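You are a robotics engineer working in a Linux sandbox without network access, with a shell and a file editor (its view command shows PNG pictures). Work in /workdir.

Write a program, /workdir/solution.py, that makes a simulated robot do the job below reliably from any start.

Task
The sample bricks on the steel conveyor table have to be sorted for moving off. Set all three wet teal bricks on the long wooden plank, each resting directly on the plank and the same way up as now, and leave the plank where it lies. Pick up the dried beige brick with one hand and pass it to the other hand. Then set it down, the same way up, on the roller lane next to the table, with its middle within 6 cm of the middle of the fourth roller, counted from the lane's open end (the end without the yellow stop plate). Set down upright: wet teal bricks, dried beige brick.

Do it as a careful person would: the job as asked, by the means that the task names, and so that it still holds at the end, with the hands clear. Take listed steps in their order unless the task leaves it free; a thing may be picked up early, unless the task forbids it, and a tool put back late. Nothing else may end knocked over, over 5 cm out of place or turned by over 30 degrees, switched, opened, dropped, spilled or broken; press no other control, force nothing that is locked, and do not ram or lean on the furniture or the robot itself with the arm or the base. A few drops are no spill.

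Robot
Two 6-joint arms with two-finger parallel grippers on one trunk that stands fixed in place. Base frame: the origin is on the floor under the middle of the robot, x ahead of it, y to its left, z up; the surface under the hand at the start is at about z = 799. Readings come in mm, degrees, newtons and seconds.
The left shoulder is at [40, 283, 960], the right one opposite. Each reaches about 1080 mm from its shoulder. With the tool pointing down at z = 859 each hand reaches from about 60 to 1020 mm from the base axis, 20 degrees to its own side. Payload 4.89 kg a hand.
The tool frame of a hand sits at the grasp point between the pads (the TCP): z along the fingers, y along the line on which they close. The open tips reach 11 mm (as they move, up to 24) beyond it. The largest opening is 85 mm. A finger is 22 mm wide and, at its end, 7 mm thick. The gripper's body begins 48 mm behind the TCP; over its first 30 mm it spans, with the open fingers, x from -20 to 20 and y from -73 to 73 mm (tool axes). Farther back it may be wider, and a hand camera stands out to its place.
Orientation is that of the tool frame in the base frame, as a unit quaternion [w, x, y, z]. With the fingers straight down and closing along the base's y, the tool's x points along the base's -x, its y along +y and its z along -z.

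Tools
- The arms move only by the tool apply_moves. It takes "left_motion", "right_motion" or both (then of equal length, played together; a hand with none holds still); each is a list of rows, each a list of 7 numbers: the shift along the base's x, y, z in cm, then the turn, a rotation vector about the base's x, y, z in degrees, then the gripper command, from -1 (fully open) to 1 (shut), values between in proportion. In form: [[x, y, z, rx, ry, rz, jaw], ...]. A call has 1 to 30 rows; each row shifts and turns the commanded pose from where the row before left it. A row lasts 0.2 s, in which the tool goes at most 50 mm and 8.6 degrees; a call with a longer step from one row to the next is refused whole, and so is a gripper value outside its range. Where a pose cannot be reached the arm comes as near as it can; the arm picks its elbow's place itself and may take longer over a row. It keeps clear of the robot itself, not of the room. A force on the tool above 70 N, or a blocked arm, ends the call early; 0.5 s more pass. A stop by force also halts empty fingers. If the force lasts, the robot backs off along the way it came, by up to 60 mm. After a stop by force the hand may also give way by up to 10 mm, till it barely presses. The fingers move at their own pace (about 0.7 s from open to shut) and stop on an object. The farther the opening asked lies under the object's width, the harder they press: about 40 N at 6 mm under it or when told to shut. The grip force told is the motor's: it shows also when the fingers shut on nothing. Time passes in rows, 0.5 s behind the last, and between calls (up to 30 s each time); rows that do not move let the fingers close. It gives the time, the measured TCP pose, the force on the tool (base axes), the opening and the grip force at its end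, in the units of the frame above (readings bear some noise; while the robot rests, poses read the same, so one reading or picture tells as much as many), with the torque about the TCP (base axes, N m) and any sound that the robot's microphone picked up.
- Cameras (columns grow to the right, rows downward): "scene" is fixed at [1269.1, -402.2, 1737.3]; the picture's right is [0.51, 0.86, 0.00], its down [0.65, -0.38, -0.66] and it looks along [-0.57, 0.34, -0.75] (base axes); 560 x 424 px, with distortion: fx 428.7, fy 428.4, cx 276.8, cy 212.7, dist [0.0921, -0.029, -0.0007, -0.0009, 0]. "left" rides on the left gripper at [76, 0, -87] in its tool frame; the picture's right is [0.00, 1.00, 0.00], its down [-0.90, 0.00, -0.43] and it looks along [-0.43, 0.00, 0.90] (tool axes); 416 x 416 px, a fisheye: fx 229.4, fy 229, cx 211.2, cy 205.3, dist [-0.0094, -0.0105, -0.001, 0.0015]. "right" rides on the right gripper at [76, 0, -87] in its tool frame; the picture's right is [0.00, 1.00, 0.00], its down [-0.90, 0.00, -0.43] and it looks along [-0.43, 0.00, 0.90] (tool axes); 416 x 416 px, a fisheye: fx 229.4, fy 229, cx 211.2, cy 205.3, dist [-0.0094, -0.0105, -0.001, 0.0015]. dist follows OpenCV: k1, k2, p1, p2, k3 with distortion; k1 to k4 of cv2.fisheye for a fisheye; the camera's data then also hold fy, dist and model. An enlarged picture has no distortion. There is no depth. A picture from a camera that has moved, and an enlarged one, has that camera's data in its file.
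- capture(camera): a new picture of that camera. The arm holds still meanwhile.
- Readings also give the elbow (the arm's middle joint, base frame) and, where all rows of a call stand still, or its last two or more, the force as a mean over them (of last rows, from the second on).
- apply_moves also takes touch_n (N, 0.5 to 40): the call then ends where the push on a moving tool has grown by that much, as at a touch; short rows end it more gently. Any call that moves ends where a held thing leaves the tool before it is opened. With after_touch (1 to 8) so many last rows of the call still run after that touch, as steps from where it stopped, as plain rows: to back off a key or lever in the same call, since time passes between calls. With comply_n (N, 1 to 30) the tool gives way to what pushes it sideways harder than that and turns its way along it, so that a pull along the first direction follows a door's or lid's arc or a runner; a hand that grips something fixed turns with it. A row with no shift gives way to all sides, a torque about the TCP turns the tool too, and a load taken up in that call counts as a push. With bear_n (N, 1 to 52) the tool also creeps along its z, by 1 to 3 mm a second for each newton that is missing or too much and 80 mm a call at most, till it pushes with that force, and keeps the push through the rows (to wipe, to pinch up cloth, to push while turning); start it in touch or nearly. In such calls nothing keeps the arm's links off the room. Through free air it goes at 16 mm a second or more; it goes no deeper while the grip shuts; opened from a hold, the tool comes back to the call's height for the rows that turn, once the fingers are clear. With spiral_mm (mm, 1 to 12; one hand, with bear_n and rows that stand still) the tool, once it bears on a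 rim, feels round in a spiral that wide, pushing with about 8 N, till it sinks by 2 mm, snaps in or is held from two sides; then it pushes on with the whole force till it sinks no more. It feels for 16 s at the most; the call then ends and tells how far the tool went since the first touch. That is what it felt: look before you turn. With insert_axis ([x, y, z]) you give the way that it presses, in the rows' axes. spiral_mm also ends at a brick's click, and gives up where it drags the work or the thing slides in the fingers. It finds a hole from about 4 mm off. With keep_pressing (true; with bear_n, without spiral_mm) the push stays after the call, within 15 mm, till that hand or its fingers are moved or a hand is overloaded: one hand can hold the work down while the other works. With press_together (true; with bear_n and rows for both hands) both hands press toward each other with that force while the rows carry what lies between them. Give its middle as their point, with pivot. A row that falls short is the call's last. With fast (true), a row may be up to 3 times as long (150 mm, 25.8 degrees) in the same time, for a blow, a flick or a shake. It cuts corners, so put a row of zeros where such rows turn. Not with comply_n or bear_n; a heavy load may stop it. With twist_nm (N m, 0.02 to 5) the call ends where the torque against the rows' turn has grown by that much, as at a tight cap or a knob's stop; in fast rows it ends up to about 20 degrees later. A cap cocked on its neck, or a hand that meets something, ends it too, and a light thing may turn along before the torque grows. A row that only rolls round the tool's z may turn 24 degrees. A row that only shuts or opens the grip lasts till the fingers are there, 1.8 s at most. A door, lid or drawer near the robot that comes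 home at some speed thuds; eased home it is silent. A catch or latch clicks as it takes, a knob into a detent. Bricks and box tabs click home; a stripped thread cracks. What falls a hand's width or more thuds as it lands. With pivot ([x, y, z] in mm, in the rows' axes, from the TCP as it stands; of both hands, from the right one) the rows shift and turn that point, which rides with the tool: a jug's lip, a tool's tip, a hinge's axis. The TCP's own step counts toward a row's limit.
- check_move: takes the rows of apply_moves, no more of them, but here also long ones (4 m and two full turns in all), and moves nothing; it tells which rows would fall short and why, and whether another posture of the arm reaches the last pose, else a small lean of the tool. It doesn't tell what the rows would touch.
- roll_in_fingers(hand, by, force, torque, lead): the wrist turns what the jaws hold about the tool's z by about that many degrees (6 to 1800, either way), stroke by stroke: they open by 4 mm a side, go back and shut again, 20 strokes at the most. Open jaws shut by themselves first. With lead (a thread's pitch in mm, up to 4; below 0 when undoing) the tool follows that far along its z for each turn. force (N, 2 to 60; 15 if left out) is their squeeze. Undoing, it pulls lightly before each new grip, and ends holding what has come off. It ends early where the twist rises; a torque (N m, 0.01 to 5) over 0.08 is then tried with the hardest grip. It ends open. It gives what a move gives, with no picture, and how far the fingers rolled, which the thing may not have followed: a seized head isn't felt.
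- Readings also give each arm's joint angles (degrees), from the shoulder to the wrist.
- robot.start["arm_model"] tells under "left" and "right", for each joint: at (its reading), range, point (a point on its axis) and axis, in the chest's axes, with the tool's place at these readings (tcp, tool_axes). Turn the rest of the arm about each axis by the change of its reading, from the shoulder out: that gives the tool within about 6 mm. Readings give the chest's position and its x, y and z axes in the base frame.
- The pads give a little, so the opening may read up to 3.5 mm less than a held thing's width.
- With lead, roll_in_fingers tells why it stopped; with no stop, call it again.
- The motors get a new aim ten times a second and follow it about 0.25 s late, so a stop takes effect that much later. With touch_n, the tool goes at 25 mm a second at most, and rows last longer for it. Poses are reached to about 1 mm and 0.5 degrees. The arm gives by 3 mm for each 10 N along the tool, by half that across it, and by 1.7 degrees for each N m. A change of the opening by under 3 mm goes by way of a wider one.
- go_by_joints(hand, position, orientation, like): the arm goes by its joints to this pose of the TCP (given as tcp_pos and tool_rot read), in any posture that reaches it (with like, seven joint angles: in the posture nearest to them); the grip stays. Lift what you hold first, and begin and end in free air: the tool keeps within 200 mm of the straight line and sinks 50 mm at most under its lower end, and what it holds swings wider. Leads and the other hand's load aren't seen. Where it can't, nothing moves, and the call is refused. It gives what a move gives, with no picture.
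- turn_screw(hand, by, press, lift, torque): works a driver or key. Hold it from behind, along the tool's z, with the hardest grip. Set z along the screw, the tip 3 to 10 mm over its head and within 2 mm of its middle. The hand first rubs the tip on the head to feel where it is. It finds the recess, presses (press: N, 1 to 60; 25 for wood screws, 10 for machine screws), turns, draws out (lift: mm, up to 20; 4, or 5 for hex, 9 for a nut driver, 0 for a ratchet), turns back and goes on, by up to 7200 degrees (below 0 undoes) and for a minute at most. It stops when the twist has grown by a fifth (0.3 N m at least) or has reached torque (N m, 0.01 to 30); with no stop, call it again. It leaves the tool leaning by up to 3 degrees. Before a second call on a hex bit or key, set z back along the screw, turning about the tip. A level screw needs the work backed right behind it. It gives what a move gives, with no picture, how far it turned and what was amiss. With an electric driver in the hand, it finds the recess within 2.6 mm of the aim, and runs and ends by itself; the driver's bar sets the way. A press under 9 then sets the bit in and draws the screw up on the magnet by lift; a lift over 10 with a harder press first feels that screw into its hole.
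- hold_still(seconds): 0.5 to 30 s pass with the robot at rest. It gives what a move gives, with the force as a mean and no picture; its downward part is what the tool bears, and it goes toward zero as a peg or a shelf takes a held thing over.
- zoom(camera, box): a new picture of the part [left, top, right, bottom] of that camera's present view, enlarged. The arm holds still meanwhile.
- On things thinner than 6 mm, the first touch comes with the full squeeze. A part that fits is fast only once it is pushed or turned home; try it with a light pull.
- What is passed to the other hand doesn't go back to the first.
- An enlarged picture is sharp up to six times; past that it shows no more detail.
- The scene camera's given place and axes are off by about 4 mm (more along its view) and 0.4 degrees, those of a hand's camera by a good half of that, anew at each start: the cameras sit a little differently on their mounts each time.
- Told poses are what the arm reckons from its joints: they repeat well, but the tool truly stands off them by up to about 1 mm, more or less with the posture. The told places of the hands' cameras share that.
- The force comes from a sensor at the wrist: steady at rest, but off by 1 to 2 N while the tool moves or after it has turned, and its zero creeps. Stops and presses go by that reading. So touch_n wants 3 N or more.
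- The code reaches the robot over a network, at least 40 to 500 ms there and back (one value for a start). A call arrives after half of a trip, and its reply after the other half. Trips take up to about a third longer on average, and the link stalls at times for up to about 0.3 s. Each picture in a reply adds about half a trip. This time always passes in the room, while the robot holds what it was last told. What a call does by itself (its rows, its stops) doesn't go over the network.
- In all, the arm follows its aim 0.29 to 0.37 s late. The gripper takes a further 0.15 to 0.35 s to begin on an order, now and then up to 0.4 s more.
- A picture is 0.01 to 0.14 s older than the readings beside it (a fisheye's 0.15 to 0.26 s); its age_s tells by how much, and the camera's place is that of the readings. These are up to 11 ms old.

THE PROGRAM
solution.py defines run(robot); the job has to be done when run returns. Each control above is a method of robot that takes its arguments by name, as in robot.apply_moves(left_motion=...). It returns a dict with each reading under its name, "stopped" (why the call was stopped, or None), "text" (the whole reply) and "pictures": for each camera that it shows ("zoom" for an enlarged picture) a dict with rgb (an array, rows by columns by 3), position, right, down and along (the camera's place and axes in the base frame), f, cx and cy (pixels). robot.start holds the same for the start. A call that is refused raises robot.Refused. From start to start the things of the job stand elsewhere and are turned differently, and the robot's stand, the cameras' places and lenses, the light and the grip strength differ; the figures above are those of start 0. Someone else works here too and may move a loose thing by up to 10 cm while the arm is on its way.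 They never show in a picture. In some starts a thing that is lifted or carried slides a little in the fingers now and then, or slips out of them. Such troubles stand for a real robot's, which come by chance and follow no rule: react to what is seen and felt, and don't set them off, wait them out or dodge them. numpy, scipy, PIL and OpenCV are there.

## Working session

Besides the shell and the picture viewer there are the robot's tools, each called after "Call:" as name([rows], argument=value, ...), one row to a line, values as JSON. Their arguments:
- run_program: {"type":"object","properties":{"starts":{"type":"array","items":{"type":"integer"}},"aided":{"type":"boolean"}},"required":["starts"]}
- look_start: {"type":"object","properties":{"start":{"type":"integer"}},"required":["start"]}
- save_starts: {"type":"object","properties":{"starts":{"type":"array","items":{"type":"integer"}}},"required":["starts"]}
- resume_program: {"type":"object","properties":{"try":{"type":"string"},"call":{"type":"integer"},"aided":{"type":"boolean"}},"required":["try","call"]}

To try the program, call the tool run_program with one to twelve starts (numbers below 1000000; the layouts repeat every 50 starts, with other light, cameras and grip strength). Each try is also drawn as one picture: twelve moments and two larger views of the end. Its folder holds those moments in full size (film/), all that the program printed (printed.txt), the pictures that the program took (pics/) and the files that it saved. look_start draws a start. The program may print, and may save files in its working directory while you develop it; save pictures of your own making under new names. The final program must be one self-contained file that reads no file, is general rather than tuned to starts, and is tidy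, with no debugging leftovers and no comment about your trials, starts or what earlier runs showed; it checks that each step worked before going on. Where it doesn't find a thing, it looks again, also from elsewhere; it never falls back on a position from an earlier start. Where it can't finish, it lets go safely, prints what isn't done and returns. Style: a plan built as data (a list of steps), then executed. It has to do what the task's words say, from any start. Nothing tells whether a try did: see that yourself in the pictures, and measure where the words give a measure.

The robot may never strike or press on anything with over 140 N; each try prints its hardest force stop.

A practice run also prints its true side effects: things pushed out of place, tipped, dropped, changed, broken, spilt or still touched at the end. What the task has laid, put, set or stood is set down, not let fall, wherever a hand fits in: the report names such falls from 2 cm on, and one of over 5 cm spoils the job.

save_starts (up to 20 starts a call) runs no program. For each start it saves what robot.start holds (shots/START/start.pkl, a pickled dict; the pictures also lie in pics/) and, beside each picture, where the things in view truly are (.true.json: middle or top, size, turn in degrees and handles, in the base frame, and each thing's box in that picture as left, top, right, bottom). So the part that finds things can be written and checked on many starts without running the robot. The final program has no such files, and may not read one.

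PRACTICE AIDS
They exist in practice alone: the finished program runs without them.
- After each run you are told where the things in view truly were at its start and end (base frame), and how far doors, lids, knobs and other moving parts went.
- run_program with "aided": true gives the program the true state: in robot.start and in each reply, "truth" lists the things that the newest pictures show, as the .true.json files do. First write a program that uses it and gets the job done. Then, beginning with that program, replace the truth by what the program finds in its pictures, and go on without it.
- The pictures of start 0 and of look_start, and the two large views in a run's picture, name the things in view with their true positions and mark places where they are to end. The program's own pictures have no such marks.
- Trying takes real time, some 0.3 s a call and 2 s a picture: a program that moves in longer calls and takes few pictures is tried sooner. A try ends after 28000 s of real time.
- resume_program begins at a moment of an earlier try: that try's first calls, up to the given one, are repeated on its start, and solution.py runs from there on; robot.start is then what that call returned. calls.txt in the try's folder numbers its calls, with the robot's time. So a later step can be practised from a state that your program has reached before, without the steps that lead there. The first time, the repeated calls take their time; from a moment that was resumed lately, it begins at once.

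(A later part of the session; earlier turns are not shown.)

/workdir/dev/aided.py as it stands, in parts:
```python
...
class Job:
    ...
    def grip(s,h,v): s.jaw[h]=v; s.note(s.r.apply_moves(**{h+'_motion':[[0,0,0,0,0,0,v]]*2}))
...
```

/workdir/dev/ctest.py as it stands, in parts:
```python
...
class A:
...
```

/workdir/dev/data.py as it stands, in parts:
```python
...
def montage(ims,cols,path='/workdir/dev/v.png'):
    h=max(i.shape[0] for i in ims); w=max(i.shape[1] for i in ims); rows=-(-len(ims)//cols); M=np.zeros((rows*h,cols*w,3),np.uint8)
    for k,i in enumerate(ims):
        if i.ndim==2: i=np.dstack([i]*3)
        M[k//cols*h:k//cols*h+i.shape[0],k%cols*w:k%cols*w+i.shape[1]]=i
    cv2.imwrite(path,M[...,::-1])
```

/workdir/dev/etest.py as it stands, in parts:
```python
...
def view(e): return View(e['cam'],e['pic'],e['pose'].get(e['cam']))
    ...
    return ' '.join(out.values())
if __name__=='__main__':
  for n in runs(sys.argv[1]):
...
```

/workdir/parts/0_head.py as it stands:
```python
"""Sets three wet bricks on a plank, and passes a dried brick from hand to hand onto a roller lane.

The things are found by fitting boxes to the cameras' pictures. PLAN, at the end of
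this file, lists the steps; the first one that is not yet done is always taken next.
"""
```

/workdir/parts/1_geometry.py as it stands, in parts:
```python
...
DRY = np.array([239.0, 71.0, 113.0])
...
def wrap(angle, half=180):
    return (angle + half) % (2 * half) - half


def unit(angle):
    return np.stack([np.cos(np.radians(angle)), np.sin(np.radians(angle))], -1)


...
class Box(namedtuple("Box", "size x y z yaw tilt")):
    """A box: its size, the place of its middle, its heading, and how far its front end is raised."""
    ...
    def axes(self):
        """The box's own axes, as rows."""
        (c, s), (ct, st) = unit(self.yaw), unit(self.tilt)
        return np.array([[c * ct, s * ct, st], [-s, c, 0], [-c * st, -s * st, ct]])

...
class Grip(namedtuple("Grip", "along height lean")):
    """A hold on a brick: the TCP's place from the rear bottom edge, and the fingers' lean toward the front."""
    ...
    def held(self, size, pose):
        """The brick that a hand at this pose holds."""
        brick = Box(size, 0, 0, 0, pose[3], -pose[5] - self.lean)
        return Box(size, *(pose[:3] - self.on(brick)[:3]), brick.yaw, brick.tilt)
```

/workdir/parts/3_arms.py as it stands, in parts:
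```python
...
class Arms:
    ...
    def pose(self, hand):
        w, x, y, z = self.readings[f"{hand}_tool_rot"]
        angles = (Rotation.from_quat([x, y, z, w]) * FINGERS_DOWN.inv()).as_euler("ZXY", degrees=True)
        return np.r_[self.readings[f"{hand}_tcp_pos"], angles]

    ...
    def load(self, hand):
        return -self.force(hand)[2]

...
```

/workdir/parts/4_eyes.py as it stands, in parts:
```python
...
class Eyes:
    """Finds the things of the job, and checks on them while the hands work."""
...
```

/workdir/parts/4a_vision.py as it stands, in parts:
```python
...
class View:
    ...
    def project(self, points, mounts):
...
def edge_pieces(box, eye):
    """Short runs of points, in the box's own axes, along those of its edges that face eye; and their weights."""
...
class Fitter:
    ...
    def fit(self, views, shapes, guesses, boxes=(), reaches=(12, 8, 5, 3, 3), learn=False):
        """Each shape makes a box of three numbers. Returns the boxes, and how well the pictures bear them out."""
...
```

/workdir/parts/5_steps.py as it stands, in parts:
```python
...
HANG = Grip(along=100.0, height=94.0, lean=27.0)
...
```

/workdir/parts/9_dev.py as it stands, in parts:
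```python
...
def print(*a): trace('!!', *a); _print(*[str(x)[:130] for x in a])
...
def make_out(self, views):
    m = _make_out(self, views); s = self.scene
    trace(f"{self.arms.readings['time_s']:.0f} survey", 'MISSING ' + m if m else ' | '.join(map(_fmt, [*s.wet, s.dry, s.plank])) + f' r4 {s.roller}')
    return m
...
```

```bash
cd /workdir; cat parts/4a_vision.py parts/4_eyes.py
```

```text
# ---------------------------------------------------------------- seeing

CAMERAS = ("scene", "left", "right")
CELL = 4.0
GRID = columns(*np.meshgrid(np.arange(200, 1200, CELL), np.arange(-720, 1160, CELL), indexing="ij"), 0)


def sample(image, uv):
    uv = uv.astype(np.float32)
    return cv2.remap(image, uv[..., 0], uv[..., 1], cv2.INTER_LINEAR, borderMode=cv2.BORDER_REPLICATE)


class View:
    """A picture with its camera. A mount is that camera's shift (mm) and turn (mrad) from its told place."""

    def __init__(self, camera, picture, hand_pose=None):
        self.camera, self.index, self.lens, self.hand_pose = camera, CAMERAS.index(camera), picture, hand_pose
        self.eye = np.array(picture["position"], float)
        self.axes = np.array([picture[axis] for axis in ("right", "down", "along")], float)
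        self.colour = cv2.GaussianBlur(np.log(picture["rgb"].astype(np.float32) + 12), (0, 0), 0.7)

    def project(self, points, mounts):
        mount = mounts[self.index]
        a, b, c = mount[3:] / 1000
        local = ((points - self.eye) @ self.axes.T - mount[:3]) @ np.array([[1, -c, b], [c, 1, -a], [-b, a, 1]])
        x, y, z = np.moveaxis(local, -1, 0)
        k = self.lens.get("dist", [0] * 5)
        if self.lens.get("model") == "fisheye":
            r = np.hypot(x, y) + 1e-9
            angle = np.arctan2(r, z)
            scale = angle * np.polyval([*k[3::-1], 1], angle ** 2) / r
            u, v = x * scale, y * scale
        else:
            x, y = np.clip([x / np.maximum(z, 1), y / np.maximum(z, 1)], -1.1, 1.1)
            r2 = x * x + y * y
            scale = np.polyval([k[4], k[1], k[0], 1], r2)
            u = x * scale + 2 * k[2] * x * y + k[3] * (r2 + 2 * x * x)
            v = y * scale + 2 * k[3] * x * y + k[2] * (r2 + 2 * y * y)
        return columns(self.lens["cx"] + self.lens["f"] * u, self.lens["cy"] + self.lens.get("fy", self.lens["f"]) * v)

    def sees(self, points, uv, boxes=()):
        """Which points are in the picture, and behind neither the camera's own fingers nor a box."""
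        seen = np.all((uv > 3) & (uv < np.array(self.colour.shape[1::-1]) - 4), -1)
        if self.hand_pose is not None:
            seen &= np.hypot(uv[..., 0] - self.lens["cx"], uv[..., 1] - self.lens["cy"]) < 0.98 * self.lens["f"]
            tool = (turn(self.hand_pose) * FINGERS_DOWN).as_matrix()
            eye, rays = (self.eye - self.hand_pose[:3]) @ tool, (points - self.eye) @ tool
            share = (eye[0] - 12) / np.maximum(-rays[..., 0], 1e-6)
            _, y, z = np.moveaxis(eye + share[..., None] * rays, -1, 0)
            seen &= (share > 1) | ((z > -44) & (np.abs(y) < np.minimum(27, z + 66))) | (z > 22)
        for box in boxes:
            seen &= ~box.hides(self.eye, points)
        return seen

    def plan(self, height, mounts, boxes=()):
        """The picture laid out on the grid at a height, and where it shows that level."""
        points = GRID + [0, 0, height]
        uv = self.project(points, mounts)
        return sample(self.colour, uv), self.sees(points, uv, boxes)


def outline_guesses(views, mounts, size, height, count, boxes=(), bonus=None, allowed=None):
    """The places and headings at which a rectangle at that height best follows the pictures' edges."""
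    total, weight = 0, 0.4
    for view in views:
        image, seen = view.plan(height, mounts, boxes)
        dx, dy = (cv2.Sobel(image, -1, *order, scale=1 / 8) for order in ((0, 1), (1, 0)))
        tensor = np.dstack([(dx * dx - dy * dy).sum(-1), 2 * (dx * dy).sum(-1), (dx * dx + dy * dy).sum(-1)])
        tensor = cv2.GaussianBlur(tensor, (0, 0), 1.0)
        total = total + seen[..., None] * tensor[..., :2] / (tensor[..., 2:] + 0.02 ** 2)
        weight = weight + seen[..., None]
    grain = cv2.GaussianBlur((total / weight).astype(np.float32), (0, 0), 0.8)
    along, across = np.round(size[:2] / CELL / 2).astype(int)
    span = int(np.hypot(*grain.shape[:2]))
    found = []
    for yaw in np.arange(-90, 90, 3.0) if size[0] > size[1] else np.arange(-24, 24.1, 1.0):
        spin = cv2.getRotationMatrix2D((grain.shape[1] / 2, grain.shape[0] / 2), -yaw, 1)
        spin[:, 2] += span / 2 - np.array(grain.shape[1::-1]) / 2
        facing = cv2.warpAffine((grain @ unit(2 * yaw)).astype(np.float32), spin, (span, span))
        ends, sides = cv2.blur(facing, (2 * across - 1, 1)), cv2.blur(-facing, (1, 2 * along - 1))
        ends, sides = np.sqrt(np.maximum(ends, 0) + 0.02), np.sqrt(np.maximum(sides, 0) + 0.02)
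        score = sum(0.2 * np.roll(ends, sign * along, 0) + 0.3 * np.roll(sides, sign * across, 1) for sign in (1, -1))
        if bonus is not None:
            score += cv2.blur(cv2.warpAffine(bonus, spin, (span, span)), (2 * across - 1, 2 * along - 1))
        rows, cols = np.nonzero((score == cv2.dilate(score, np.ones((9, 9)))) & (score > 0.35))
        cells = columns(cols, rows, 1) @ cv2.invertAffineTransform(spin).T
        found.append(np.c_[score[rows, cols], GRID[0, 0, :2] + CELL * cells[:, ::-1], np.full(len(rows), yaw)])
    found = np.vstack(found)
    if allowed is not None:
        found = found[allowed(columns(*found[:, 1:].T, *size[:2]))]
    guesses = []
    while len(found) and len(guesses) < count:
        best = found[np.argmax(found[:, 0]), 1:]
        guesses.append(best)
        found = found[(np.abs(found[:, 1:3] - best[:2]).max(1) > 16) | (np.abs(wrap(found[:, 3] - best[2], 90)) > 12)]
    return guesses


def teal(views, mounts, points):
    """How much like a wet brick the points look (0 to 1), taking the steel table as neutral."""
    total, count = 0, 0.3
    for view in views:
        steel = GRID[60:180:5, 150:380:5] + [0, 0, TABLE]
        uv = view.project(steel, mounts)
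        colours = sample(view.colour, uv)[view.sees(steel, uv)]
        if len(colours) > 40:
            neutral = np.median(colours[colours[:, 1] >= np.median(colours[:, 1])], 0)
            uv = view.project(points, mounts)
            red, green, _ = np.moveaxis(sample(view.colour, uv) - neutral, -1, 0)
            seen = view.sees(points, uv)
            total, count = total + seen * np.clip((green - red - 0.03) / 0.05, 0, 1) * (green < -0.1), count + seen
    return np.float32(total / count)


def edge_pieces(box, eye):
    """Short runs of points, in the box's own axes, along those of its edges that face eye; and their weights."""
    out = (eye - box.middle) @ box.axes.T
    shown = np.sign(out) * (np.abs(out) - box.size / 2 > 0)
    pieces, weights = [], []
    for axis, signs in itertools.product(range(3), itertools.product((-1, 1), repeat=2)):
        others = [n for n in range(3) if n != axis]
        if box.size[axis] < 30 or not np.any(shown[others] == signs):
            continue
        count = int(np.clip(box.size[axis] / 28, 3, 16))
        points = np.zeros((count, 5, 3))
        points[..., others] = signs * box.size[others] / 2
        points[..., axis] = np.linspace(-0.47, 0.47, count * 5).reshape(count, 5) * box.size[axis]
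        pieces.append(points)
        weights += [(6.0 if axis < 2 and signs[1] > 0 else 2.0) / count] * count
    return np.concatenate(pieces), np.array(weights)


Edges = namedtuple("Edges", "points normals targets weights strength miss")


def find_edges(view, mounts, box, reach, boxes):
    """Looks across each visible piece of a box's edges, up to reach mm away, for the edge in the picture."""
    local, weights = edge_pieces(box, view.eye)
    points = box.middle + local @ box.axes
    uv = view.project(points, mounts)
    seen = view.sees(points, uv, boxes).all(1) & (np.linalg.norm(uv[:, -1] - uv[:, 0], axis=-1) > 2)
    if not seen.any():
        return None
    local, weights, points, uv = local[seen], weights[seen], points[seen], uv[seen]
    normals = np.gradient(uv, axis=1)[..., ::-1] * [1, -1]
    normals /= np.linalg.norm(normals, axis=-1, keepdims=True)
    pixels_per_mm = view.lens["f"] / np.linalg.norm(points[:, 2] - view.eye, axis=-1)
    step = np.maximum(reach * pixels_per_mm / 8, 0.4)
    offsets = np.arange(-10, 11) * step[:, None]
    probes = uv[:, :, None] + normals[:, :, None] * offsets[:, None, :, None]
    profile = sample(view.colour, probes.reshape(len(uv), -1, 2)).reshape(len(uv), 5, -1, 3).mean(1)
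    contrast = np.linalg.norm(profile[:, 2:] - profile[:, :-2], axis=-1) / np.minimum(step, 1.5)[:, None]
    peaks = (contrast[:, 1:-1] >= contrast[:, 2:]) & (contrast[:, 1:-1] >= contrast[:, :-2])
    rating = peaks * contrast[:, 1:-1] / (contrast[:, 1:-1] + 0.08) * np.exp(-np.arange(-8, 9) ** 2 / 100)
    rows, best = np.arange(len(uv)), rating.argmax(1) + 1
    before, peak, after = (contrast[rows, best + n] for n in (-1, 0, 1))
    shift = (best - 9 + np.clip((after - before) / (4 * peak - 2 * before - 2 * after + 1e-9), -0.5, 0.5)) * step
    strength = peaks.any(1) * peak ** 2 / (peak ** 2 + 0.05 ** 2)
    noise = np.hypot(0.7, 0.25 * pixels_per_mm)
    targets = ((uv[:, 2] * normals[:, 2]).sum(-1) + shift) / noise
    return Edges(local[:, 2], normals[:, 2] / noise[:, None], targets, weights, strength, shift / noise)


class Fitter:
    """Fits boxes to pictures by their edges, and learns meanwhile how the cameras truly sit."""

    def __init__(self):
        self.mounts = np.zeros((3, 6))
        self.certainty = np.diag(1 / np.array([[3, 3, 5, 5, 5, 5], [2, 2, 2, 3, 3, 3], [2, 2, 2, 3, 3, 3]]).ravel() ** 2)

    def fit(self, views, shapes, guesses, boxes=(), reaches=(12, 8, 5, 3, 3), learn=False):
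        """Each shape makes a box of three numbers. Returns the boxes, and how well the pictures bear them out."""
        values = np.r_[self.mounts.ravel(), np.ravel(guesses)]

        def unpack(values, n):
            return values[:18].reshape(3, 6), shapes[n](values[18 + 3 * n:21 + 3 * n])

        def misses(view, edges, mounts, box):
            return (view.project(box.middle + edges.points @ box.axes, mounts) * edges.normals).sum(-1) - edges.targets

        def measure(reach):
            fitted = [unpack(values, n)[1] for n in range(len(shapes))]
            for view, (n, box) in itertools.product(views, enumerate(fitted)):
                edges = find_edges(view, unpack(values, n)[0], box, reach, [*boxes, *fitted[:n], *fitted[n + 1:]])
                if edges is not None:
                    yield view, n, edges

        prior = np.diag(np.r_[np.zeros(18), np.full(len(values) - 18, 1e-3)])
        prior[:18, :18] = self.certainty
        for reach in reaches:
            slopes, errors, weights = [np.zeros((0, len(values)))], [[]], [[]]
            for view, n, edges in measure(reach):
                slope = np.zeros((len(edges.miss), len(values)))
                for column in [*range(6 * view.index, 6 * view.index + 6), *range(18 + 3 * n, 21 + 3 * n)]:
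                    nudged = values + 0.01 * (np.arange(len(values)) == column)
                    slope[:, column] = (misses(view, edges, *unpack(nudged, n)) + edges.miss) / 0.01
                slopes.append(slope)
                errors.append(edges.miss)
                weights.append(edges.weights * edges.strength)
            slopes, errors, weights = map(np.concatenate, (slopes, errors, weights))
            pull = np.r_[self.certainty @ (self.mounts.ravel() - values[:18]), np.zeros(len(values) - 18)]
            change = np.zeros(len(values))
            for tolerance in (reach / 2, reach / 4, 1):
                trusted = slopes.T * weights / (1 + ((errors - slopes @ change) / max(tolerance, 1)) ** 2)
                normal = trusted @ slopes + prior
                change = np.linalg.solve(normal, trusted @ errors + pull)
            values = values + change
        agreed, looked = np.zeros(len(shapes)), np.full(len(shapes), 4.0)
        for _, n, edges in measure(3):
            agreed[n] += edges.weights @ (edges.strength * np.exp(-edges.miss ** 2 / 3))
            looked[n] += edges.weights.sum()
        if learn:
            self.mounts, self.certainty = values[:18].reshape(3, 6), np.linalg.inv(np.linalg.inv(normal)[:18, :18])
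        return [unpack(values, n)[1] for n in range(len(shapes))], agreed / looked


def resting(size, plank=None):
    return lambda values: at_rest(size, values[:2], values[2], plank)


def placing(box):
    return box.x, box.y, box.yaw


def find_fourth_roller(view, mounts):
    """The rollers show as a row of bright ridges; they are counted from the end without the yellow plate."""
    image, seen = view.plan(TABLE - ROLLER_RADIUS, mounts)
    pitch, length = round(ROLLER_PITCH / CELL), round(ROLLER_LENGTH / CELL) | 1
    grey = image.mean(-1)
    flanks = np.maximum(np.roll(grey, pitch // 2, 0), np.roll(grey, -(pitch // 2), 0))
    ridge = cv2.blur((np.clip(grey - flanks, -0.15, 0.15) * seen).astype(np.float32), (length, 1))
    comb = sum(np.roll(ridge, -pitch * n, 0) for n in range(6)) / 6
    row, column = np.unravel_index(comb.argmax(), comb.shape)
    if comb[row, column] < 0.09:
        return None
    ends = []
    for step in (-pitch, pitch):
        end = row
        while 0 <= end + step < len(ridge) and ridge[end + step, column] > 0.35 * comb[row, column]:
            end += step
        beyond = np.clip(end + step * np.arange(1, 5), 0, len(ridge) - 1)
        red, green, blue = image[beyond, column - 12:column + 13].mean(1).T
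        ends.append((np.max(((red + green) / 2 - blue) * seen[beyond, column]), seen[beyond[0], column], end, step))
    (plain, in_sight, first, outward), (yellow, *_) = sorted(ends)
    return GRID[first - 3 * outward, column, :2] if in_sight and yellow > plain + 0.4 else None


Scene = namedtuple("Scene", "wet dry plank roller lane")

# Where the hands look from: the usual round, and further rounds for when something is not found.
LOOKOUTS = (
    ({"left": [660, 110, 1250, -80, 0, 0], "right": [560, -350, 1200, 0, 0, 0]},
     {"left": [640, 380, 1250, 0, 0, -12]},
     {"left": [660, 640, 1250, 80, 0, 0], "right": [380, -450, 1200, 0, 0, 0]}),
    ({"left": [620, 780, 1200, -20, 0, -8], "right": [620, -300, 1250, 0, 0, -8]},
     {"left": [700, 330, 1220, 70, 0, 0], "right": [500, -400, 1250, 0, 0, -8]},
     {"left": [560, 450, 1230, -30, 0, -15]}),
)


class Eyes:
    """Finds the things of the job, and checks on them while the hands work."""

    def __init__(self, robot, arms):
        self.robot, self.arms = robot, arms
        self.fitter = Fitter()
        self.scene = Scene([], None, None, None, None)

    def look(self, *cameras):
        return [View(camera, self.robot.capture(camera=camera)["pictures"][camera],
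                     self.arms.pose(camera) if camera in SIDE else None) for camera in cameras]

    def survey(self):
        views = []
        for lookouts in LOOKOUTS:
            for goals in lookouts:
                self.arms.travel(goals)
                views += self.look(*goals)
            views += self.look("scene")
            missing = self.make_out(views)
            if not missing:
                return self.scene
        raise Trouble(f"cannot find {missing}")

    def rated(self, views, shape, guesses, boxes):
        """The boxes that the guesses lead to and that stand clear of the others, each with its rating, best first."""
        fits = [self.fitter.fit(views, [shape], [guess], boxes) for guess in guesses]
        return sorted(((rating, box) for (box,), (rating,) in fits if not any(map(box.meets, boxes))),
                      key=lambda fit: -fit[0])

    def find_wet(self, views, guesses, plank):
        wet = []
        for rating, box in self.rated(views, resting(WET, plank), guesses, []):
            top = box.middle + columns(*np.meshgrid([-0.4, 0, 0.4], [-0.3, 0, 0.3]), 0.5) * WET @ box.axes
            if rating > 0.45 and teal(views, self.fitter.mounts, top).mean() > 0.4 and not any(map(box.meets, wet)):
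                wet.append(box)
        return wet[:3]

    def find_one(self, views, size, least, last, boxes, allowed=None):
        guesses = outline_guesses(views, self.fitter.mounts, size, TABLE + size[2], 8, boxes, allowed=allowed)
        fits = self.rated(views, resting(size), guesses + ([placing(last)] if last else []), boxes)
        return fits[0][1] if fits and fits[0][0] > least else None

    def make_out(self, views):
        """Finds all things in the views and keeps them as the scene; or names one that is missing."""
        last, mounts = self.scene, self.fitter.mounts
        rollers = [last.roller] + [find_fourth_roller(view, mounts) for view in views if view.camera == "right"]
        roller = next((place for place in rollers if place is not None), None)
        if roller is None:
            return "the lane's fourth roller"
        lane = Box.standing(LANE, roller + [LANE[0] / 2 - 3.5 * ROLLER_PITCH, 0], 0)
        guesses = [placing(brick) for brick in last.wet]
        for level in (TABLE + WET[2], TABLE + PLANK[2] + WET[2]):
            guesses += outline_guesses(views, mounts, WET, level, 7, bonus=teal(views, mounts, GRID + [0, 0, level]) / 2)
        wet = self.find_wet(views, guesses, last.plank)
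        dry = self.find_one(views, DRY, 0.68, last.dry, wet)
        if dry is None:
            return "the dried brick standing upright"
        plank = self.find_one(views, PLANK, 0.5, last.plank, [*wet, dry], lambda spot: gap(spot, lane.footprint) > -60)
        if plank is None:
            return "the plank"
        if last.plank is None or np.linalg.norm(plank.xy - last.plank.xy) > 10:
            wet = self.find_wet(views, guesses, plank)
        if len(wet) < 3:
            return "three wet bricks standing upright"
        shapes = [resting(WET, plank)] * 3 + [resting(DRY)]
        (*wet, dry), _ = self.fitter.fit(views, shapes, [placing(box) for box in (*wet, dry)], learn=True)
        (plank,), _ = self.fitter.fit(views, [resting(PLANK)], [placing(plank)], [*wet, dry], reaches=(5, 3, 3))
        self.scene = Scene(wet, dry, plank, roller, lane)
        return None

    def others(self, box):
        """The bricks of the scene apart from this one."""
        return sorted([*self.scene.wet, self.scene.dry], key=lambda brick: np.linalg.norm(brick.xy - box.xy))[1:]

    def confirm(self, views, box, shape, boxes):
        """The box as the views show it, unless they show it clearly better at some other place."""
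        guesses = outline_guesses(views, self.fitter.mounts, box.size, box.top, 3, boxes,
                                  allowed=lambda spot: np.linalg.norm(spot[:, :2] - box.xy, axis=1) < 130)
        (here,), (rating,) = self.fitter.fit(views, [shape], [placing(box)], boxes)
        here = here.facing(box.yaw)
        better = [there for elsewhere, there in self.rated(views, shape, guesses, boxes) if elsewhere > rating + 0.06]
        for seen in (here, *better[:1]):
            if rating < 0.25 or np.linalg.norm(seen.xy - box.xy) > 16 or abs(wrap(seen.yaw - box.yaw, 90)) > 4:
                raise Trouble("something has been moved")
        return here

    def check_brick(self, hand, brick):
        return self.confirm(self.look(hand, "scene"), brick, resting(brick.size, self.scene.plank), self.others(brick))

    def check_plank(self, hand, bricks):
        self.confirm(self.look(hand, "scene"), self.scene.plank, resting(PLANK), bricks)

    def check_grip(self, hand, size, grip, *cameras):
        """How a held brick now lies in the fingers: it may have slid down, and turned between the pads."""
        pose, views = self.arms.pose(hand), self.look(hand, "scene", *cameras)

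        def shape(values):
            slid, sideways, lean = values
            shifted = pose + np.r_[sideways * unit(pose[3] + 90), -slid, 0, 0, 0]
            return grip._replace(lean=lean).held(size, shifted)

        fits = [self.fitter.fit(views, [shape], [(slid, 0, grip.lean)], reaches=(6, 4, 3, 2)) for slid in (0, 5, 10)]
        (brick,), (rating,) = max(fits, key=lambda fit: fit[1][0])
        along, _, height = brick.axes @ (pose[:3] - brick.rear)
        return Grip(along, height, -pose[5] - brick.tilt) if rating > 0.25 else grip
```

```bash
cd /workdir; ls runs/013_start9; cat runs/013_start9/calls.txt | head -20; cat runs/013_start14/trace.txt | cut -c1-200 | grep -v relax | tail -42
```

```text
calls.txt
film
film.png
log.pkl
pics
printed.txt
solution.py
trace.txt
1 3.6 s apply_moves
2 3.8 s capture
3 4.2 s capture
4 8.0 s apply_moves
5 8.2 s capture
6 11.9 s apply_moves
7 12.2 s capture
8 12.4 s capture
9 12.8 s capture
10 23.8 s apply_moves
11 24.0 s capture
12 24.3 s capture
13 27.0 s apply_moves
14 27.3 s capture
15 27.6 s capture
16 31.6 s apply_moves
17 34.1 s apply_moves
18 37.8 s apply_moves
19 41.5 s apply_moves
20 41.7 s capture
121 load_wet l [735 237 953   2   0 -15] F [ -1   5 -22] w 75.9 g 32 | [660 235 888] y-179 t14 in [-89   0 -44] 
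   grip left [214.6 105.8   1.5]  true [215.2 105.1   0.8]
127 load_wet l [800 237 983   1   0 -26] F [ -4   1 -28] w 75.9 g 32 | [737 236 905] y-179 t23 in [-91   0 -43] 
132 load_wet l [864 240 933   2   0   0] F [-10   4 -20] w 75.9 g 32 | [776 237 883] y-178 t1 in [-88   0 -49] 
156 survey [550.1 560.7 860. ] y38 e1 | [770.8 378.1 882. ] y2 e1 | [776.5 236.4 882. ] y2 e2 | [524.1 835.  856.5] y-17 e1 | [795.6 378.8 811. ] y2 e1 r4 [ 564. -332.]
   plan ['c409 y561 38>135 n7 o66 l0']
178 close_on l [618 613 895  37   0   0] F [ 2 -1  0] w 75.9 g 32 | [551 561 860] y-142 t0 in [-86   0 -34] 
182 load_wet l [595 595 939  37   0 -13] F [  3   4 -20] w 75.9 g 32 | [535 550 886] y-142 t12 in [-85   0 -34] 
186 load_wet l [661 548 944  16   0 -14] F [ -1  -5 -24] w 75.9 g 32 | [590 527 888] y-164 t14 in [-86   0 -37] 
   grip left [211.9  94.5  -0.1]  true [211.2  96.2   0.1]
190 load_wet l [722 513 944   2   0 -14] F [  4  -4 -22] w 75.9 g 32 | [648 511 888] y-178 t13 in [-86   0 -37] 
   grip left [212.5  97.1   0.6]  true [211.9  98.3   1.1]
196 load_wet l [795 515 976   2   0 -25] F [ -2  -1 -24] w 75.9 g 32 | [733 513 906] y-178 t24 in [-86   0 -36] 
201 load_wet l [854 517 927   2   0  -1] F [ -4  -2 -18] w 75.9 g 31 | [769 514 884] y-178 t2 in [-86   0 -42] 
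227 survey [770.8 378.1 882. ] y2 e1 | [770.3 512.9 882. ] y2 e1 | [776.2 236.3 882. ] y2 e2 | [524.1 835.1 856.5] y-18 e1 | [795.3 378.8 811. ] y2 e1 r4 [ 564. -332.]
249 close_on l [505 840 894 -18   0 -27] F [-5 -7  3] w 71.8 g 32 | [525 835 856] y162 t0 in [  1   1 -43] 
256 lift_dri l [525 836 946 -18   0   0] F [  0   0 -29] w 71.0 g 32 | [527 837 902] y163 t25 in [  2   1 -44] 
259 carry l [523 834 961 -18   0   0] F [ -1   0 -30] w 71.0 g 32 | [525 835 917] y163 t25 in [  1   1 -44] 
   grip left [99.7 94.6 25.5]  true [99.7 95.7 24.9]
262 carry l [476 835 968 -18   0   0] F [  0   0 -30] w 71.0 g 31 | [478 835 923] y163 t25 in [  2   1 -44] 
266 carry l [477 736 958 -27   0   0] F [  0   0 -31] w 71.0 g 31 | [478 736 908] y153 t25 in [  1   1 -50] STOP stopped in row 12 (left hand): the force on the tool passed its limit at 70 N (the read
   grip left [100.8  92.4  25.4]  true [101.9  92.2  24.7]
272 carry l [476 514 970 -48   0   0] F [  0  -1 -30] w 71.0 g 31 | [478 513 920] y132 t25 in [  2   1 -50] 
278 carry l [477 291 971 -69   0   0] F [  0  -2 -29] w 71.0 g 32 | [479 290 922] y111 t25 in [  2   1 -49] 
284 carry l [477  69 973 -90   0   0] F [  0  -3 -30] w 71.0 g 32 | [478  68 924] y90 t25 in [  1   1 -49] 
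   grip left [98.  98.4 24.8]  true [ 96.4 101.1  25.1]
   grip left [ 97.1 100.3  25.1]  true [ 96.5 100.6  25.1]
299 close_on r [477  34 949  90   0 -52] F [ 3 -1  0] w 71.0 g 33 | [477  68 923] y90 t25 in [  0   0 -43] 
305 swing l [477 108 954 -90   1 -51] F [ -1  -4 -24] w 71.8 g 32 | [479  70 920] y90 t20 in [ -3   1 -51] 
305 swing r [478  67 962  90   0  -1] F [ 3  0 -8] w 71.0 g 31 | [479  70 920] y90 t20 in [  3  -1 -43] 
326 carry r [478  62 947  84   0   0] F [  1   0 -33] w 71.0 g 32 | [477  65 898] y84 t21 in [  3   1 -49] STOP stopped in row 6 (right hand): the force on the tool passed its limit at 70 N (the readi
   grip right [ 96.8 100.   28.3]  true [102.8  92.1  20.9]
332 carry r [477  34 974  42   0   0] F [  0   1 -33] w 71.0 g 32 | [479  36 924] y42 t20 in [  2   0 -50] 
339 carry r [477   7 990   0   0   0] F [  0   3 -33] w 71.0 g 32 | [480   7 940] y0 t20 in [  3   0 -50] 
   grip right [ 96.4 100.8  26.7]  true [ 99.9 102.1  20.2]
343 carry r [ 477    7 1007    0    0    0] F [  0   2 -34] w 71.0 g 31 | [479   7 957] y0 t20 in [  2   0 -50] 
348 carry r [ 541 -163 1006    0    0    0] F [  0   2 -33] w 71.0 g 32 | [ 543 -162  957] y0 t21 in [  2   1 -49] 
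353 carry r [ 605 -332 1006    0    0    0] F [ -1   2 -33] w 71.0 g 32 | [ 607 -332  957] y0 t21 in [  2   0 -49] 
356 carry r [ 605 -332  966    0    0    0] F [ -1   3 -33] w 71.0 g 32 | [ 608 -332  916] y0 t21 in [  3   0 -50] 
   grip right [ 96.1 101.3  26.6]  true [ 98.9 102.   20.9]
364 set_on_l r [ 543 -332  906    0    0  -27] F [ -2   3 -24] w 71.0 g 32 | [ 563 -332  859] y0 t2 in [ -4   0 -51] 
386 survey [770.8 378.  882. ] y2 e1 | [770.3 512.8 882. ] y2 e1 | [776.3 236.2 882. ] y2 e2 | [ 560.3 -334.1  856.5] y-0 e4 | [796.9 378.7 811. ] y2 e2 r4 [ 564. -332.]
```

```bash
cd /workdir; cat dev/data.py; cat dev/gtest.py; cat dev/build.sh
```

```text
import pickle,glob,numpy as np,cv2
def load(name): return pickle.load(open(glob.glob(f'/workdir/runs/{name}*/log.pkl')[0],'rb'))
def montage(ims,cols,path='/workdir/dev/v.png'):
    h=max(i.shape[0] for i in ims); w=max(i.shape[1] for i in ims); rows=-(-len(ims)//cols); M=np.zeros((rows*h,cols*w,3),np.uint8)
    for k,i in enumerate(ims):
        if i.ndim==2: i=np.dstack([i]*3)
        M[k//cols*h:k//cols*h+i.shape[0],k%cols*w:k%cols*w+i.shape[1]]=i
    cv2.imwrite(path,M[...,::-1])
exec(open('ctest.py').read().split("for n in runs")[0])
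for n in runs('01[01]'):
    L=load(n)['log']; E=Eyes(None,A()); E.make_out([view(e) for e in surveys(L)[0]])
    for k,e in enumerate(L):
        if e['tag'] in('plank','held') and e['cam']!='scene':
            h=e['cam']; p=e['pose'][h]; t=min([t for t in e['truth']+L[k+1]['truth'] if 'brick' in t['name']],key=lambda t:np.linalg.norm(t['centre']-p[:3]))
            g=Grip(199 if "start9" in n else 187 if "start5" in n and k>17 else 212,98,0) if e['tag']=='plank' else Grip(100,94.8,27)
            if e['width'][h]>80: h='left'; p=e['pose'][h]
            size=np.array(t['size']); T=Box(size,*t['centre'],p[3],t['tilt']*(1 if e['tag']=='plank' else -1)); a,_,z=T.axes@(p[:3]-T.rear); tg=np.array([a,z,-p[5]-T.tilt]); out=[]
            for es in([e],[e,L[k+1]]):
                feed(E,es); o=E.check_grip(h,size,g); out.append(np.array(o)-tg if o is not g else 'none'); out.append(round(float(E.fitter.fit([view(x) for x in es],[lambda v:Grip(*v).held(size,p)],[o],reaches=(2,))[1][0]),2))
            print(n,e['tag'],e['cam'],h,tg,*out)
cd /workdir/parts
case $1 in
 dev) cat 0_head.py 1_geometry.py 2_planner.py 3_arms.py 4a_vision.py 4_eyes.py 5_steps.py 9_dev.py;;
 final) cat 0_head.py 1_geometry.py 2_planner.py 3_arms.py 4a_vision.py 4_eyes.py 5_steps.py;;
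esac > ../solution.py
python3 -B -c "import sys; sys.path.insert(0,'..'); import solution"
```

```bash
cd /workdir; cat > /tmp/a.py <<'E'
import pickle, numpy as np, cv2
d = pickle.load(open('runs/013_start9/log.pkl','rb'))['log']
ims=[]
for i,e in enumerate(d):
    if e['tag']=='check_grip' and e['t']>300 and e['cam']!='scene':
        im=np.ascontiguousarray(e['pic']['rgb'][...,::-1]).copy()
        cv2.putText(im,f"{i} {e['cam']} t{e['t']:.0f}",(5,15),0,0.5,(0,0,255),1)
        ims.append(im)
print(len(ims))
while len(ims)%4: ims.append(ims[0]*0)
cv2.imwrite('dev/v.png', np.vstack([np.hstack(ims[i:i+4]) for i in range(0,len(ims),4)]))
E
python3 /tmp/a.py
```

```text
10
```

View /workdir/dev/v.png

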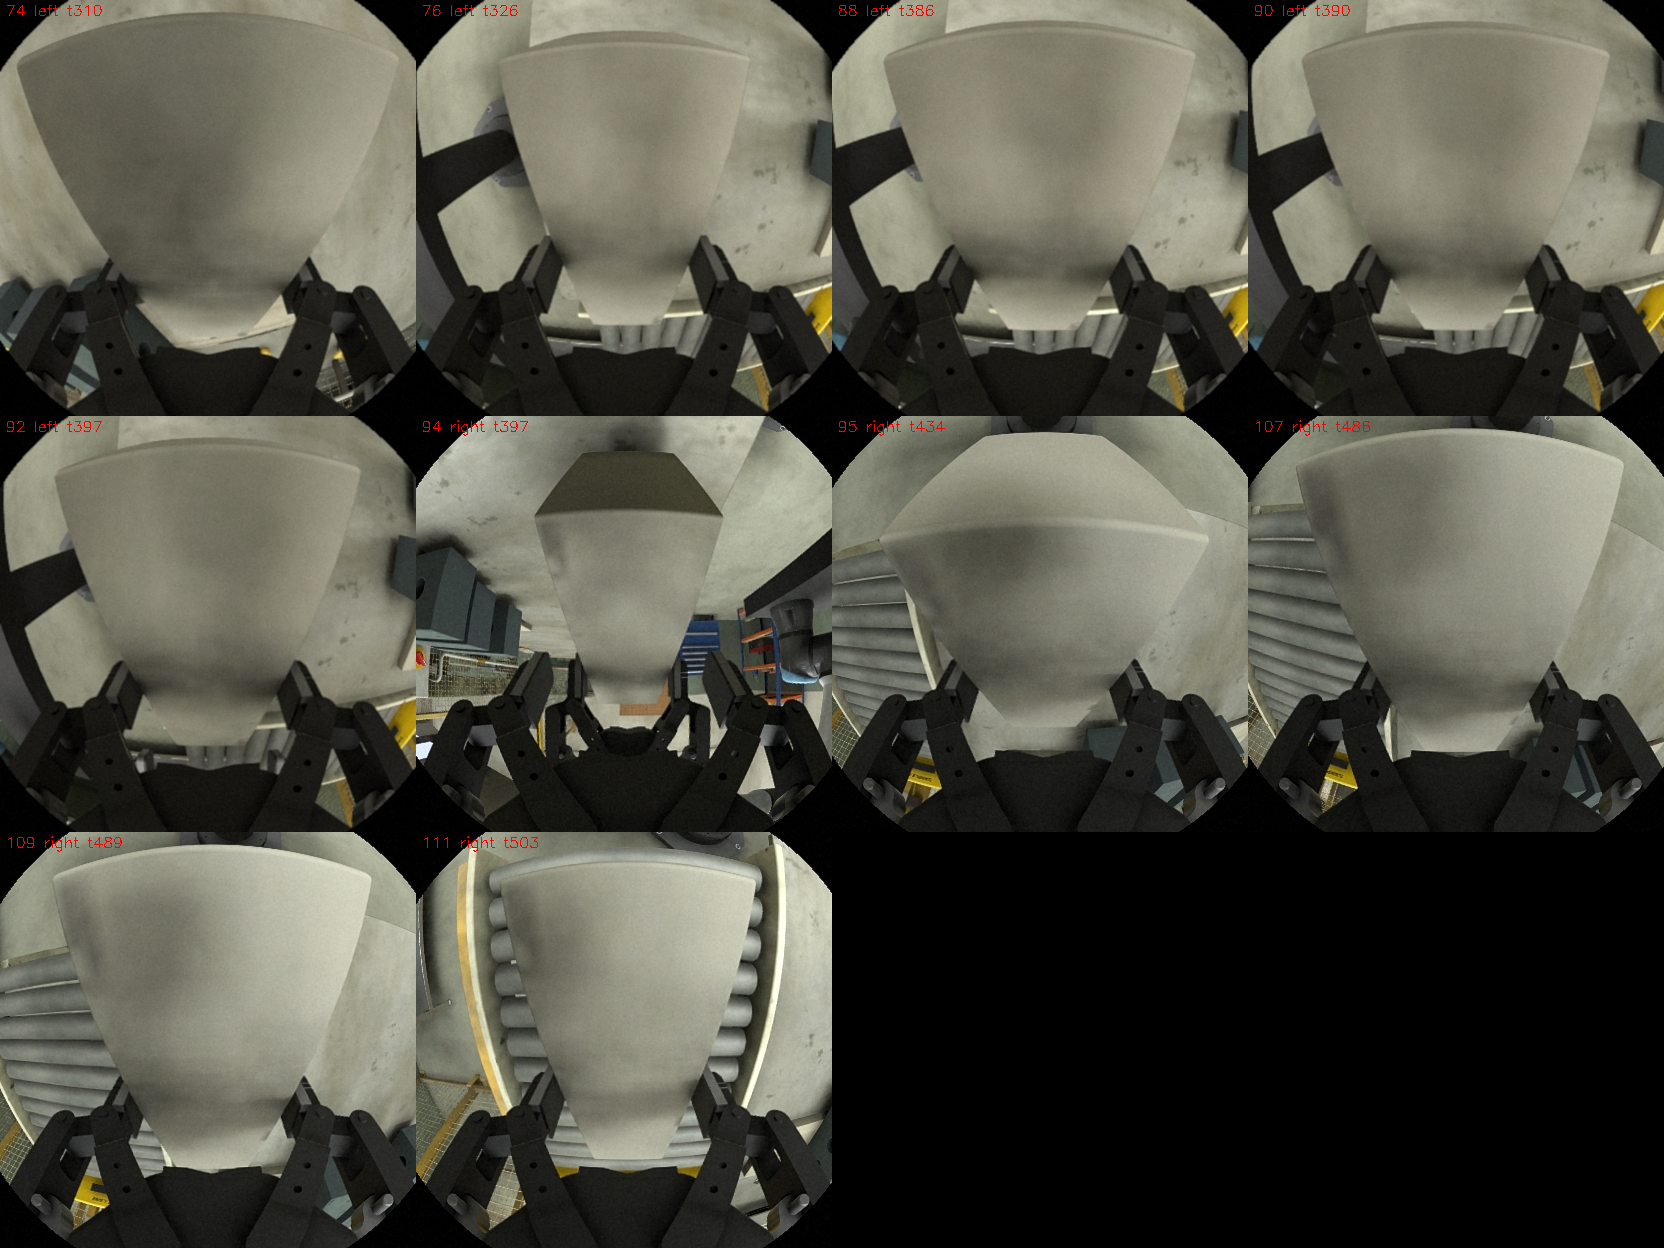

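```bash
cd /workdir/dev; cat ctest.py | head -30; cat > g2.py <<'E'
exec(open('ctest.py').read().split("for n in runs")[0])
import sys
def true_box(e, L, k, h):
    p=e['pose'][h]; t=min([t for t in e['truth']+L[k+1]['truth'] if 'brick' in t['name']],key=lambda t:np.linalg.norm(t['centre']-p[:3]))
    size=np.array(t['size'])
    yaw=p[3]+wrap(t['yaw']-p[3],90)
    return Box(size,*t['centre'],yaw,t['tilt']*(1 if 'wet' in t['name'] else -1)), t
def draw(im, v, m, box, col):
    local,_=edge_pieces(box,v.eye); uv=v.project(box.middle+local@box.axes,m)
    for p in uv.reshape(-1,2): cv2.circle(im,(int(round(p[0])),int(round(p[1]))),1,col,-1)
if __name__=='__main__':
    L=load('013_start9')['log']; E=Eyes(None,A()); E.make_out([view(e) for e in L[:6]]); print(E.fitter.mounts)
    ims=[]
    for k in (74,76,88,95,107,111):
        e=L[k]; h=e['cam']; T,t=true_box(e,L,k,h); print(t); v=view(e); im=e['pic']['rgb'].copy()
        draw(im,v,E.fitter.mounts,T,(255,0,0)); ims.append(im)
    montage(ims,3)
E
export OMP_NUM_THREADS=1 OPENBLAS_NUM_THREADS=1; python3 g2.py
```

```text
from etest import *
class A:
    def pose(s,h): return s.p[h]
def feed(E,es):
    E.arms.p=es[0]['pose']; E.look=lambda *c:[view(e) for e in es]
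def tb(t,yaw): return Box(np.array(t['size']),*t['centre'],t['yaw'],0.).facing(yaw)
for n in runs('012'):
    L=load(n)['log']; E=Spy(None,A()); E.seen=[]; S=surveys(L)[0]; m=E.make_out([view(e) for e in S]); out=[margins(E,S)[-9:]]
    for e in [e for e in L if e['tag'].startswith('check')]:
        p=e['pose']['left']; t=min([t for t in e['truth'] if 'brick' in t['name']],key=lambda t:np.linalg.norm(t['centre'][:2]-p[:2])); T=tb(t,p[3])
        b=min([*E.scene.wet,E.scene.dry],key=lambda b:np.linalg.norm(b.xy-T.xy)).facing(p[3]); feed(E,[e,S[-1]])
        try: o=E.check_brick('left',b); d=T.axes@(o.middle-T.middle); out.append(f'({d[0]:.1f} {d[1]:.1f} {o.yaw-T.yaw:.1f})')
        except Trouble as x: out.append('TROUBLE')
    print(n,m,*out,flush=True)
[[-1.6  1.  -8.7 -2.7 -1.8 -2. ]
 [ 1.7  1.8  2.9 -1.4 -0.1  0.8]
 [-0.2  2.4  1.1 -1.3 -1.7  1.1]]
{'name': 'dried brick', 'centre': [764.0, 598.0, 913.0], 'size': [239.0, 71.0, 113.0], 'yaw': 159.0, 'tilt': 23, 'foot_top_z': [815.0, 1011.0]}
{'name': 'dried brick', 'centre': [560.0, 72.0, 899.0], 'size': [239.0, 71.0, 113.0], 'yaw': 90.0, 'tilt': 20, 'foot_top_z': [804.0, 993.0]}
{'name': 'dried brick', 'centre': [562.0, 56.0, 903.0], 'size': [239.0, 71.0, 113.0], 'yaw': 91.0, 'tilt': 22, 'foot_top_z': [806.0, 1000.0]}
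{'name': 'dried brick', 'centre': [560.0, 11.0, 917.0], 'size': [239.0, 71.0, 113.0], 'yaw': 0.0, 'tilt': 30, 'foot_top_z': [808.0, 1026.0]}
{'name': 'dried brick', 'centre': [576.0, -85.0, 912.0], 'size': [239.0, 71.0, 113.0], 'yaw': 11.0, 'tilt': 21, 'foot_top_z': [817.0, 1007.0]}
{'name': 'dried brick', 'centre': [687.0, -327.0, 891.0], 'size': [239.0, 71.0, 113.0], 'yaw': 0.0, 'tilt': 19, 'foot_top_z': [798.0, 984.0]}
```

View /workdir/dev/v.png

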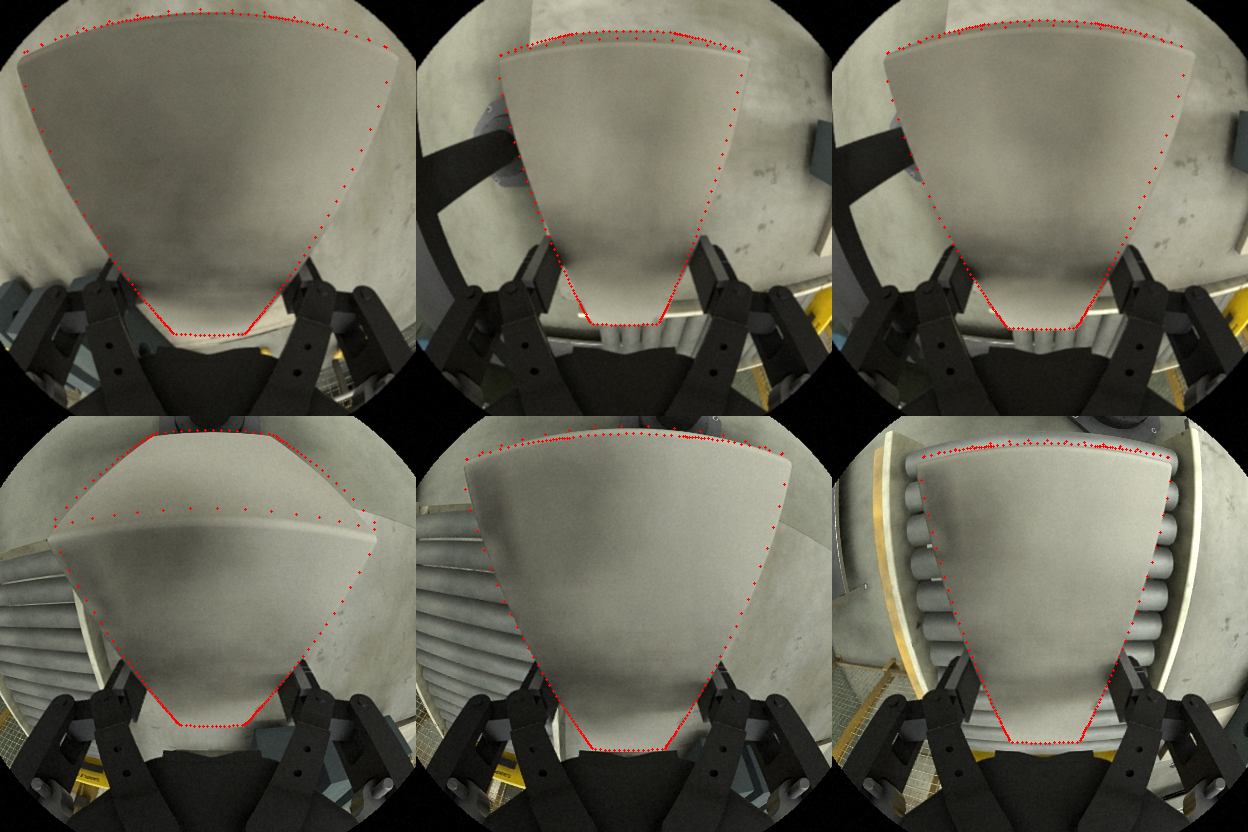

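```bash
cd /workdir/dev; cat > g3.py <<'E'
from g2 import *
L=load('013_start9')['log']; E=Eyes(None,A()); E.make_out([view(e) for e in L[:6]])
ims=[]
for k in (74,76,88,95,107,111):
    e=L[k]; h=e['cam']; T,t=true_box(e,L,k,h); v=view(e); pose=e['pose'][h]; im=e['pic']['rgb'].copy()
    a,_,z=T.axes@(pose[:3]-T.rear); tg=Grip(a,z,-pose[5]-T.tilt); grip=HANG
    def shape(values):
        slid, sideways, lean = values
        shifted = pose + np.r_[sideways * unit(pose[3] + 90), -slid, 0, 0, 0]
        return grip._replace(lean=lean).held(DRY, shifted)
    print(k,'true',np.array(tg))
    for views in ([v],[v,view(L[k+1])]):
      out=[]
      for slid in (0,5,10,15,20,25):
        (b,),(r,)=E.fitter.fit(views,[shape],[(slid,0,grip.lean)],reaches=(6,4,3,2)); a,s,z=b.axes@(pose[:3]-b.rear); out.append(f'({a:.0f} {z:.0f} {-pose[5]-b.tilt:.0f} r{r:.2f})')
        if slid==5 and len(views)==2: draw(im,v,E.fitter.mounts,b,(255,0,0))
      print('   ',*out)
    ims.append(im)
montage(ims,3)
E
export OMP_NUM_THREADS=1 OPENBLAS_NUM_THREADS=1; python3 g3.py
```

```text
Traceback (most recent call last):
  File "/workdir/dev/g3.py", line 6, in <module>
    a,_,z=T.axes@(pose[:3]-T.rear); tg=Grip(a,z,-pose[5]-T.tilt); grip=HANG
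                                                                       ^^^^
NameError: name 'HANG' is not defined
```

```bash
cd /workdir/dev; head -12 etest.py; sed -i 's/grip=HANG/grip=Grip(100.,94.,27.)/' g3.py; export OMP_NUM_THREADS=1 OPENBLAS_NUM_THREADS=1; python3 g3.py
```

```text
import sys,time; sys.path.insert(0,'/workdir/dev')
from data import *
exec(''.join(open('/workdir/parts/'+f).read() for f in('1_geometry.py','4a_vision.py','4_eyes.py')))
np.set_printoptions(precision=1,suppress=True,linewidth=200)
def view(e): return View(e['cam'],e['pic'],e['pose'].get(e['cam']))
def truth(es,name):
    out=[]
    for e in es:
        for t in e['truth'] or []:
            if t['name']==name and not any(np.linalg.norm(np.subtract(t['centre'],o['centre']))<20 for o in out): out.append(t)
    return out
def err(b,T):
74 true [101.1 100.3  22.9]
    (100 94 23 r0.61) (98 97 24 r0.60) (96 103 26 r0.30) (95 104 27 r0.31) (93 108 28 r0.20) (90 112 29 r0.24)
    (100 94 23 r0.60) (99 97 24 r0.63) (97 100 25 r0.46) (95 103 27 r0.38) (92 108 28 r0.25) (90 113 29 r0.32)
76 true [ 94.3 121.7  19.8]
    (101 93 26 r0.24) (99 97 26 r0.32) (96 102 27 r0.45) (94 107 25 r0.42) (91 111 27 r0.18) (91 118 21 r0.45)
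    (101 93 28 r0.34) (99 97 27 r0.34) (96 102 27 r0.39) (93 109 25 r0.36) (91 111 27 r0.32) (90 119 21 r0.53)
88 true [ 97.6 111.   21.8]
    (101 92 25 r0.24) (98 99 26 r0.15) (96 105 22 r0.44) (94 107 23 r0.31) (91 112 26 r0.23) (88 116 27 r0.26)
    (99 95 27 r0.35) (97 100 26 r0.34) (94 108 23 r0.49) (94 108 23 r0.48) (92 111 25 r0.37) (89 116 27 r0.29)
95 true [ 89.  109.9  30.1]
    (100 95 23 r0.44) (99 96 23 r0.28) (95 103 27 r0.34) (93 107 28 r0.27) (90 112 29 r0.41) (90 113 28 r0.42)
    (99 96 24 r0.49) (99 96 23 r0.45) (93 107 27 r0.47) (92 109 28 r0.44) (89 114 29 r0.57) (89 115 28 r0.58)
107 true [102.6 102.8  21.1]
    (100 93 24 r0.55) (98 98 27 r0.37) (95 104 28 r0.27) (94 106 28 r0.29) (93 107 28 r0.27) (90 112 28 r0.18)
    (100 94 23 r0.61) (98 98 27 r0.52) (96 102 28 r0.41) (93 108 28 r0.41) (91 111 27 r0.40) (90 113 28 r0.41)
111 true [ 99.4 116.6  19. ]
    (100 94 27 r0.42) (97 100 27 r0.29) (96 103 26 r0.37) (93 107 26 r0.23) (91 111 27 r0.23) (88 116 28 r0.22)
    (99 97 27 r0.52) (98 99 28 r0.41) (96 102 26 r0.44) (93 108 25 r0.37) (91 112 27 r0.41) (90 115 27 r0.41)
```

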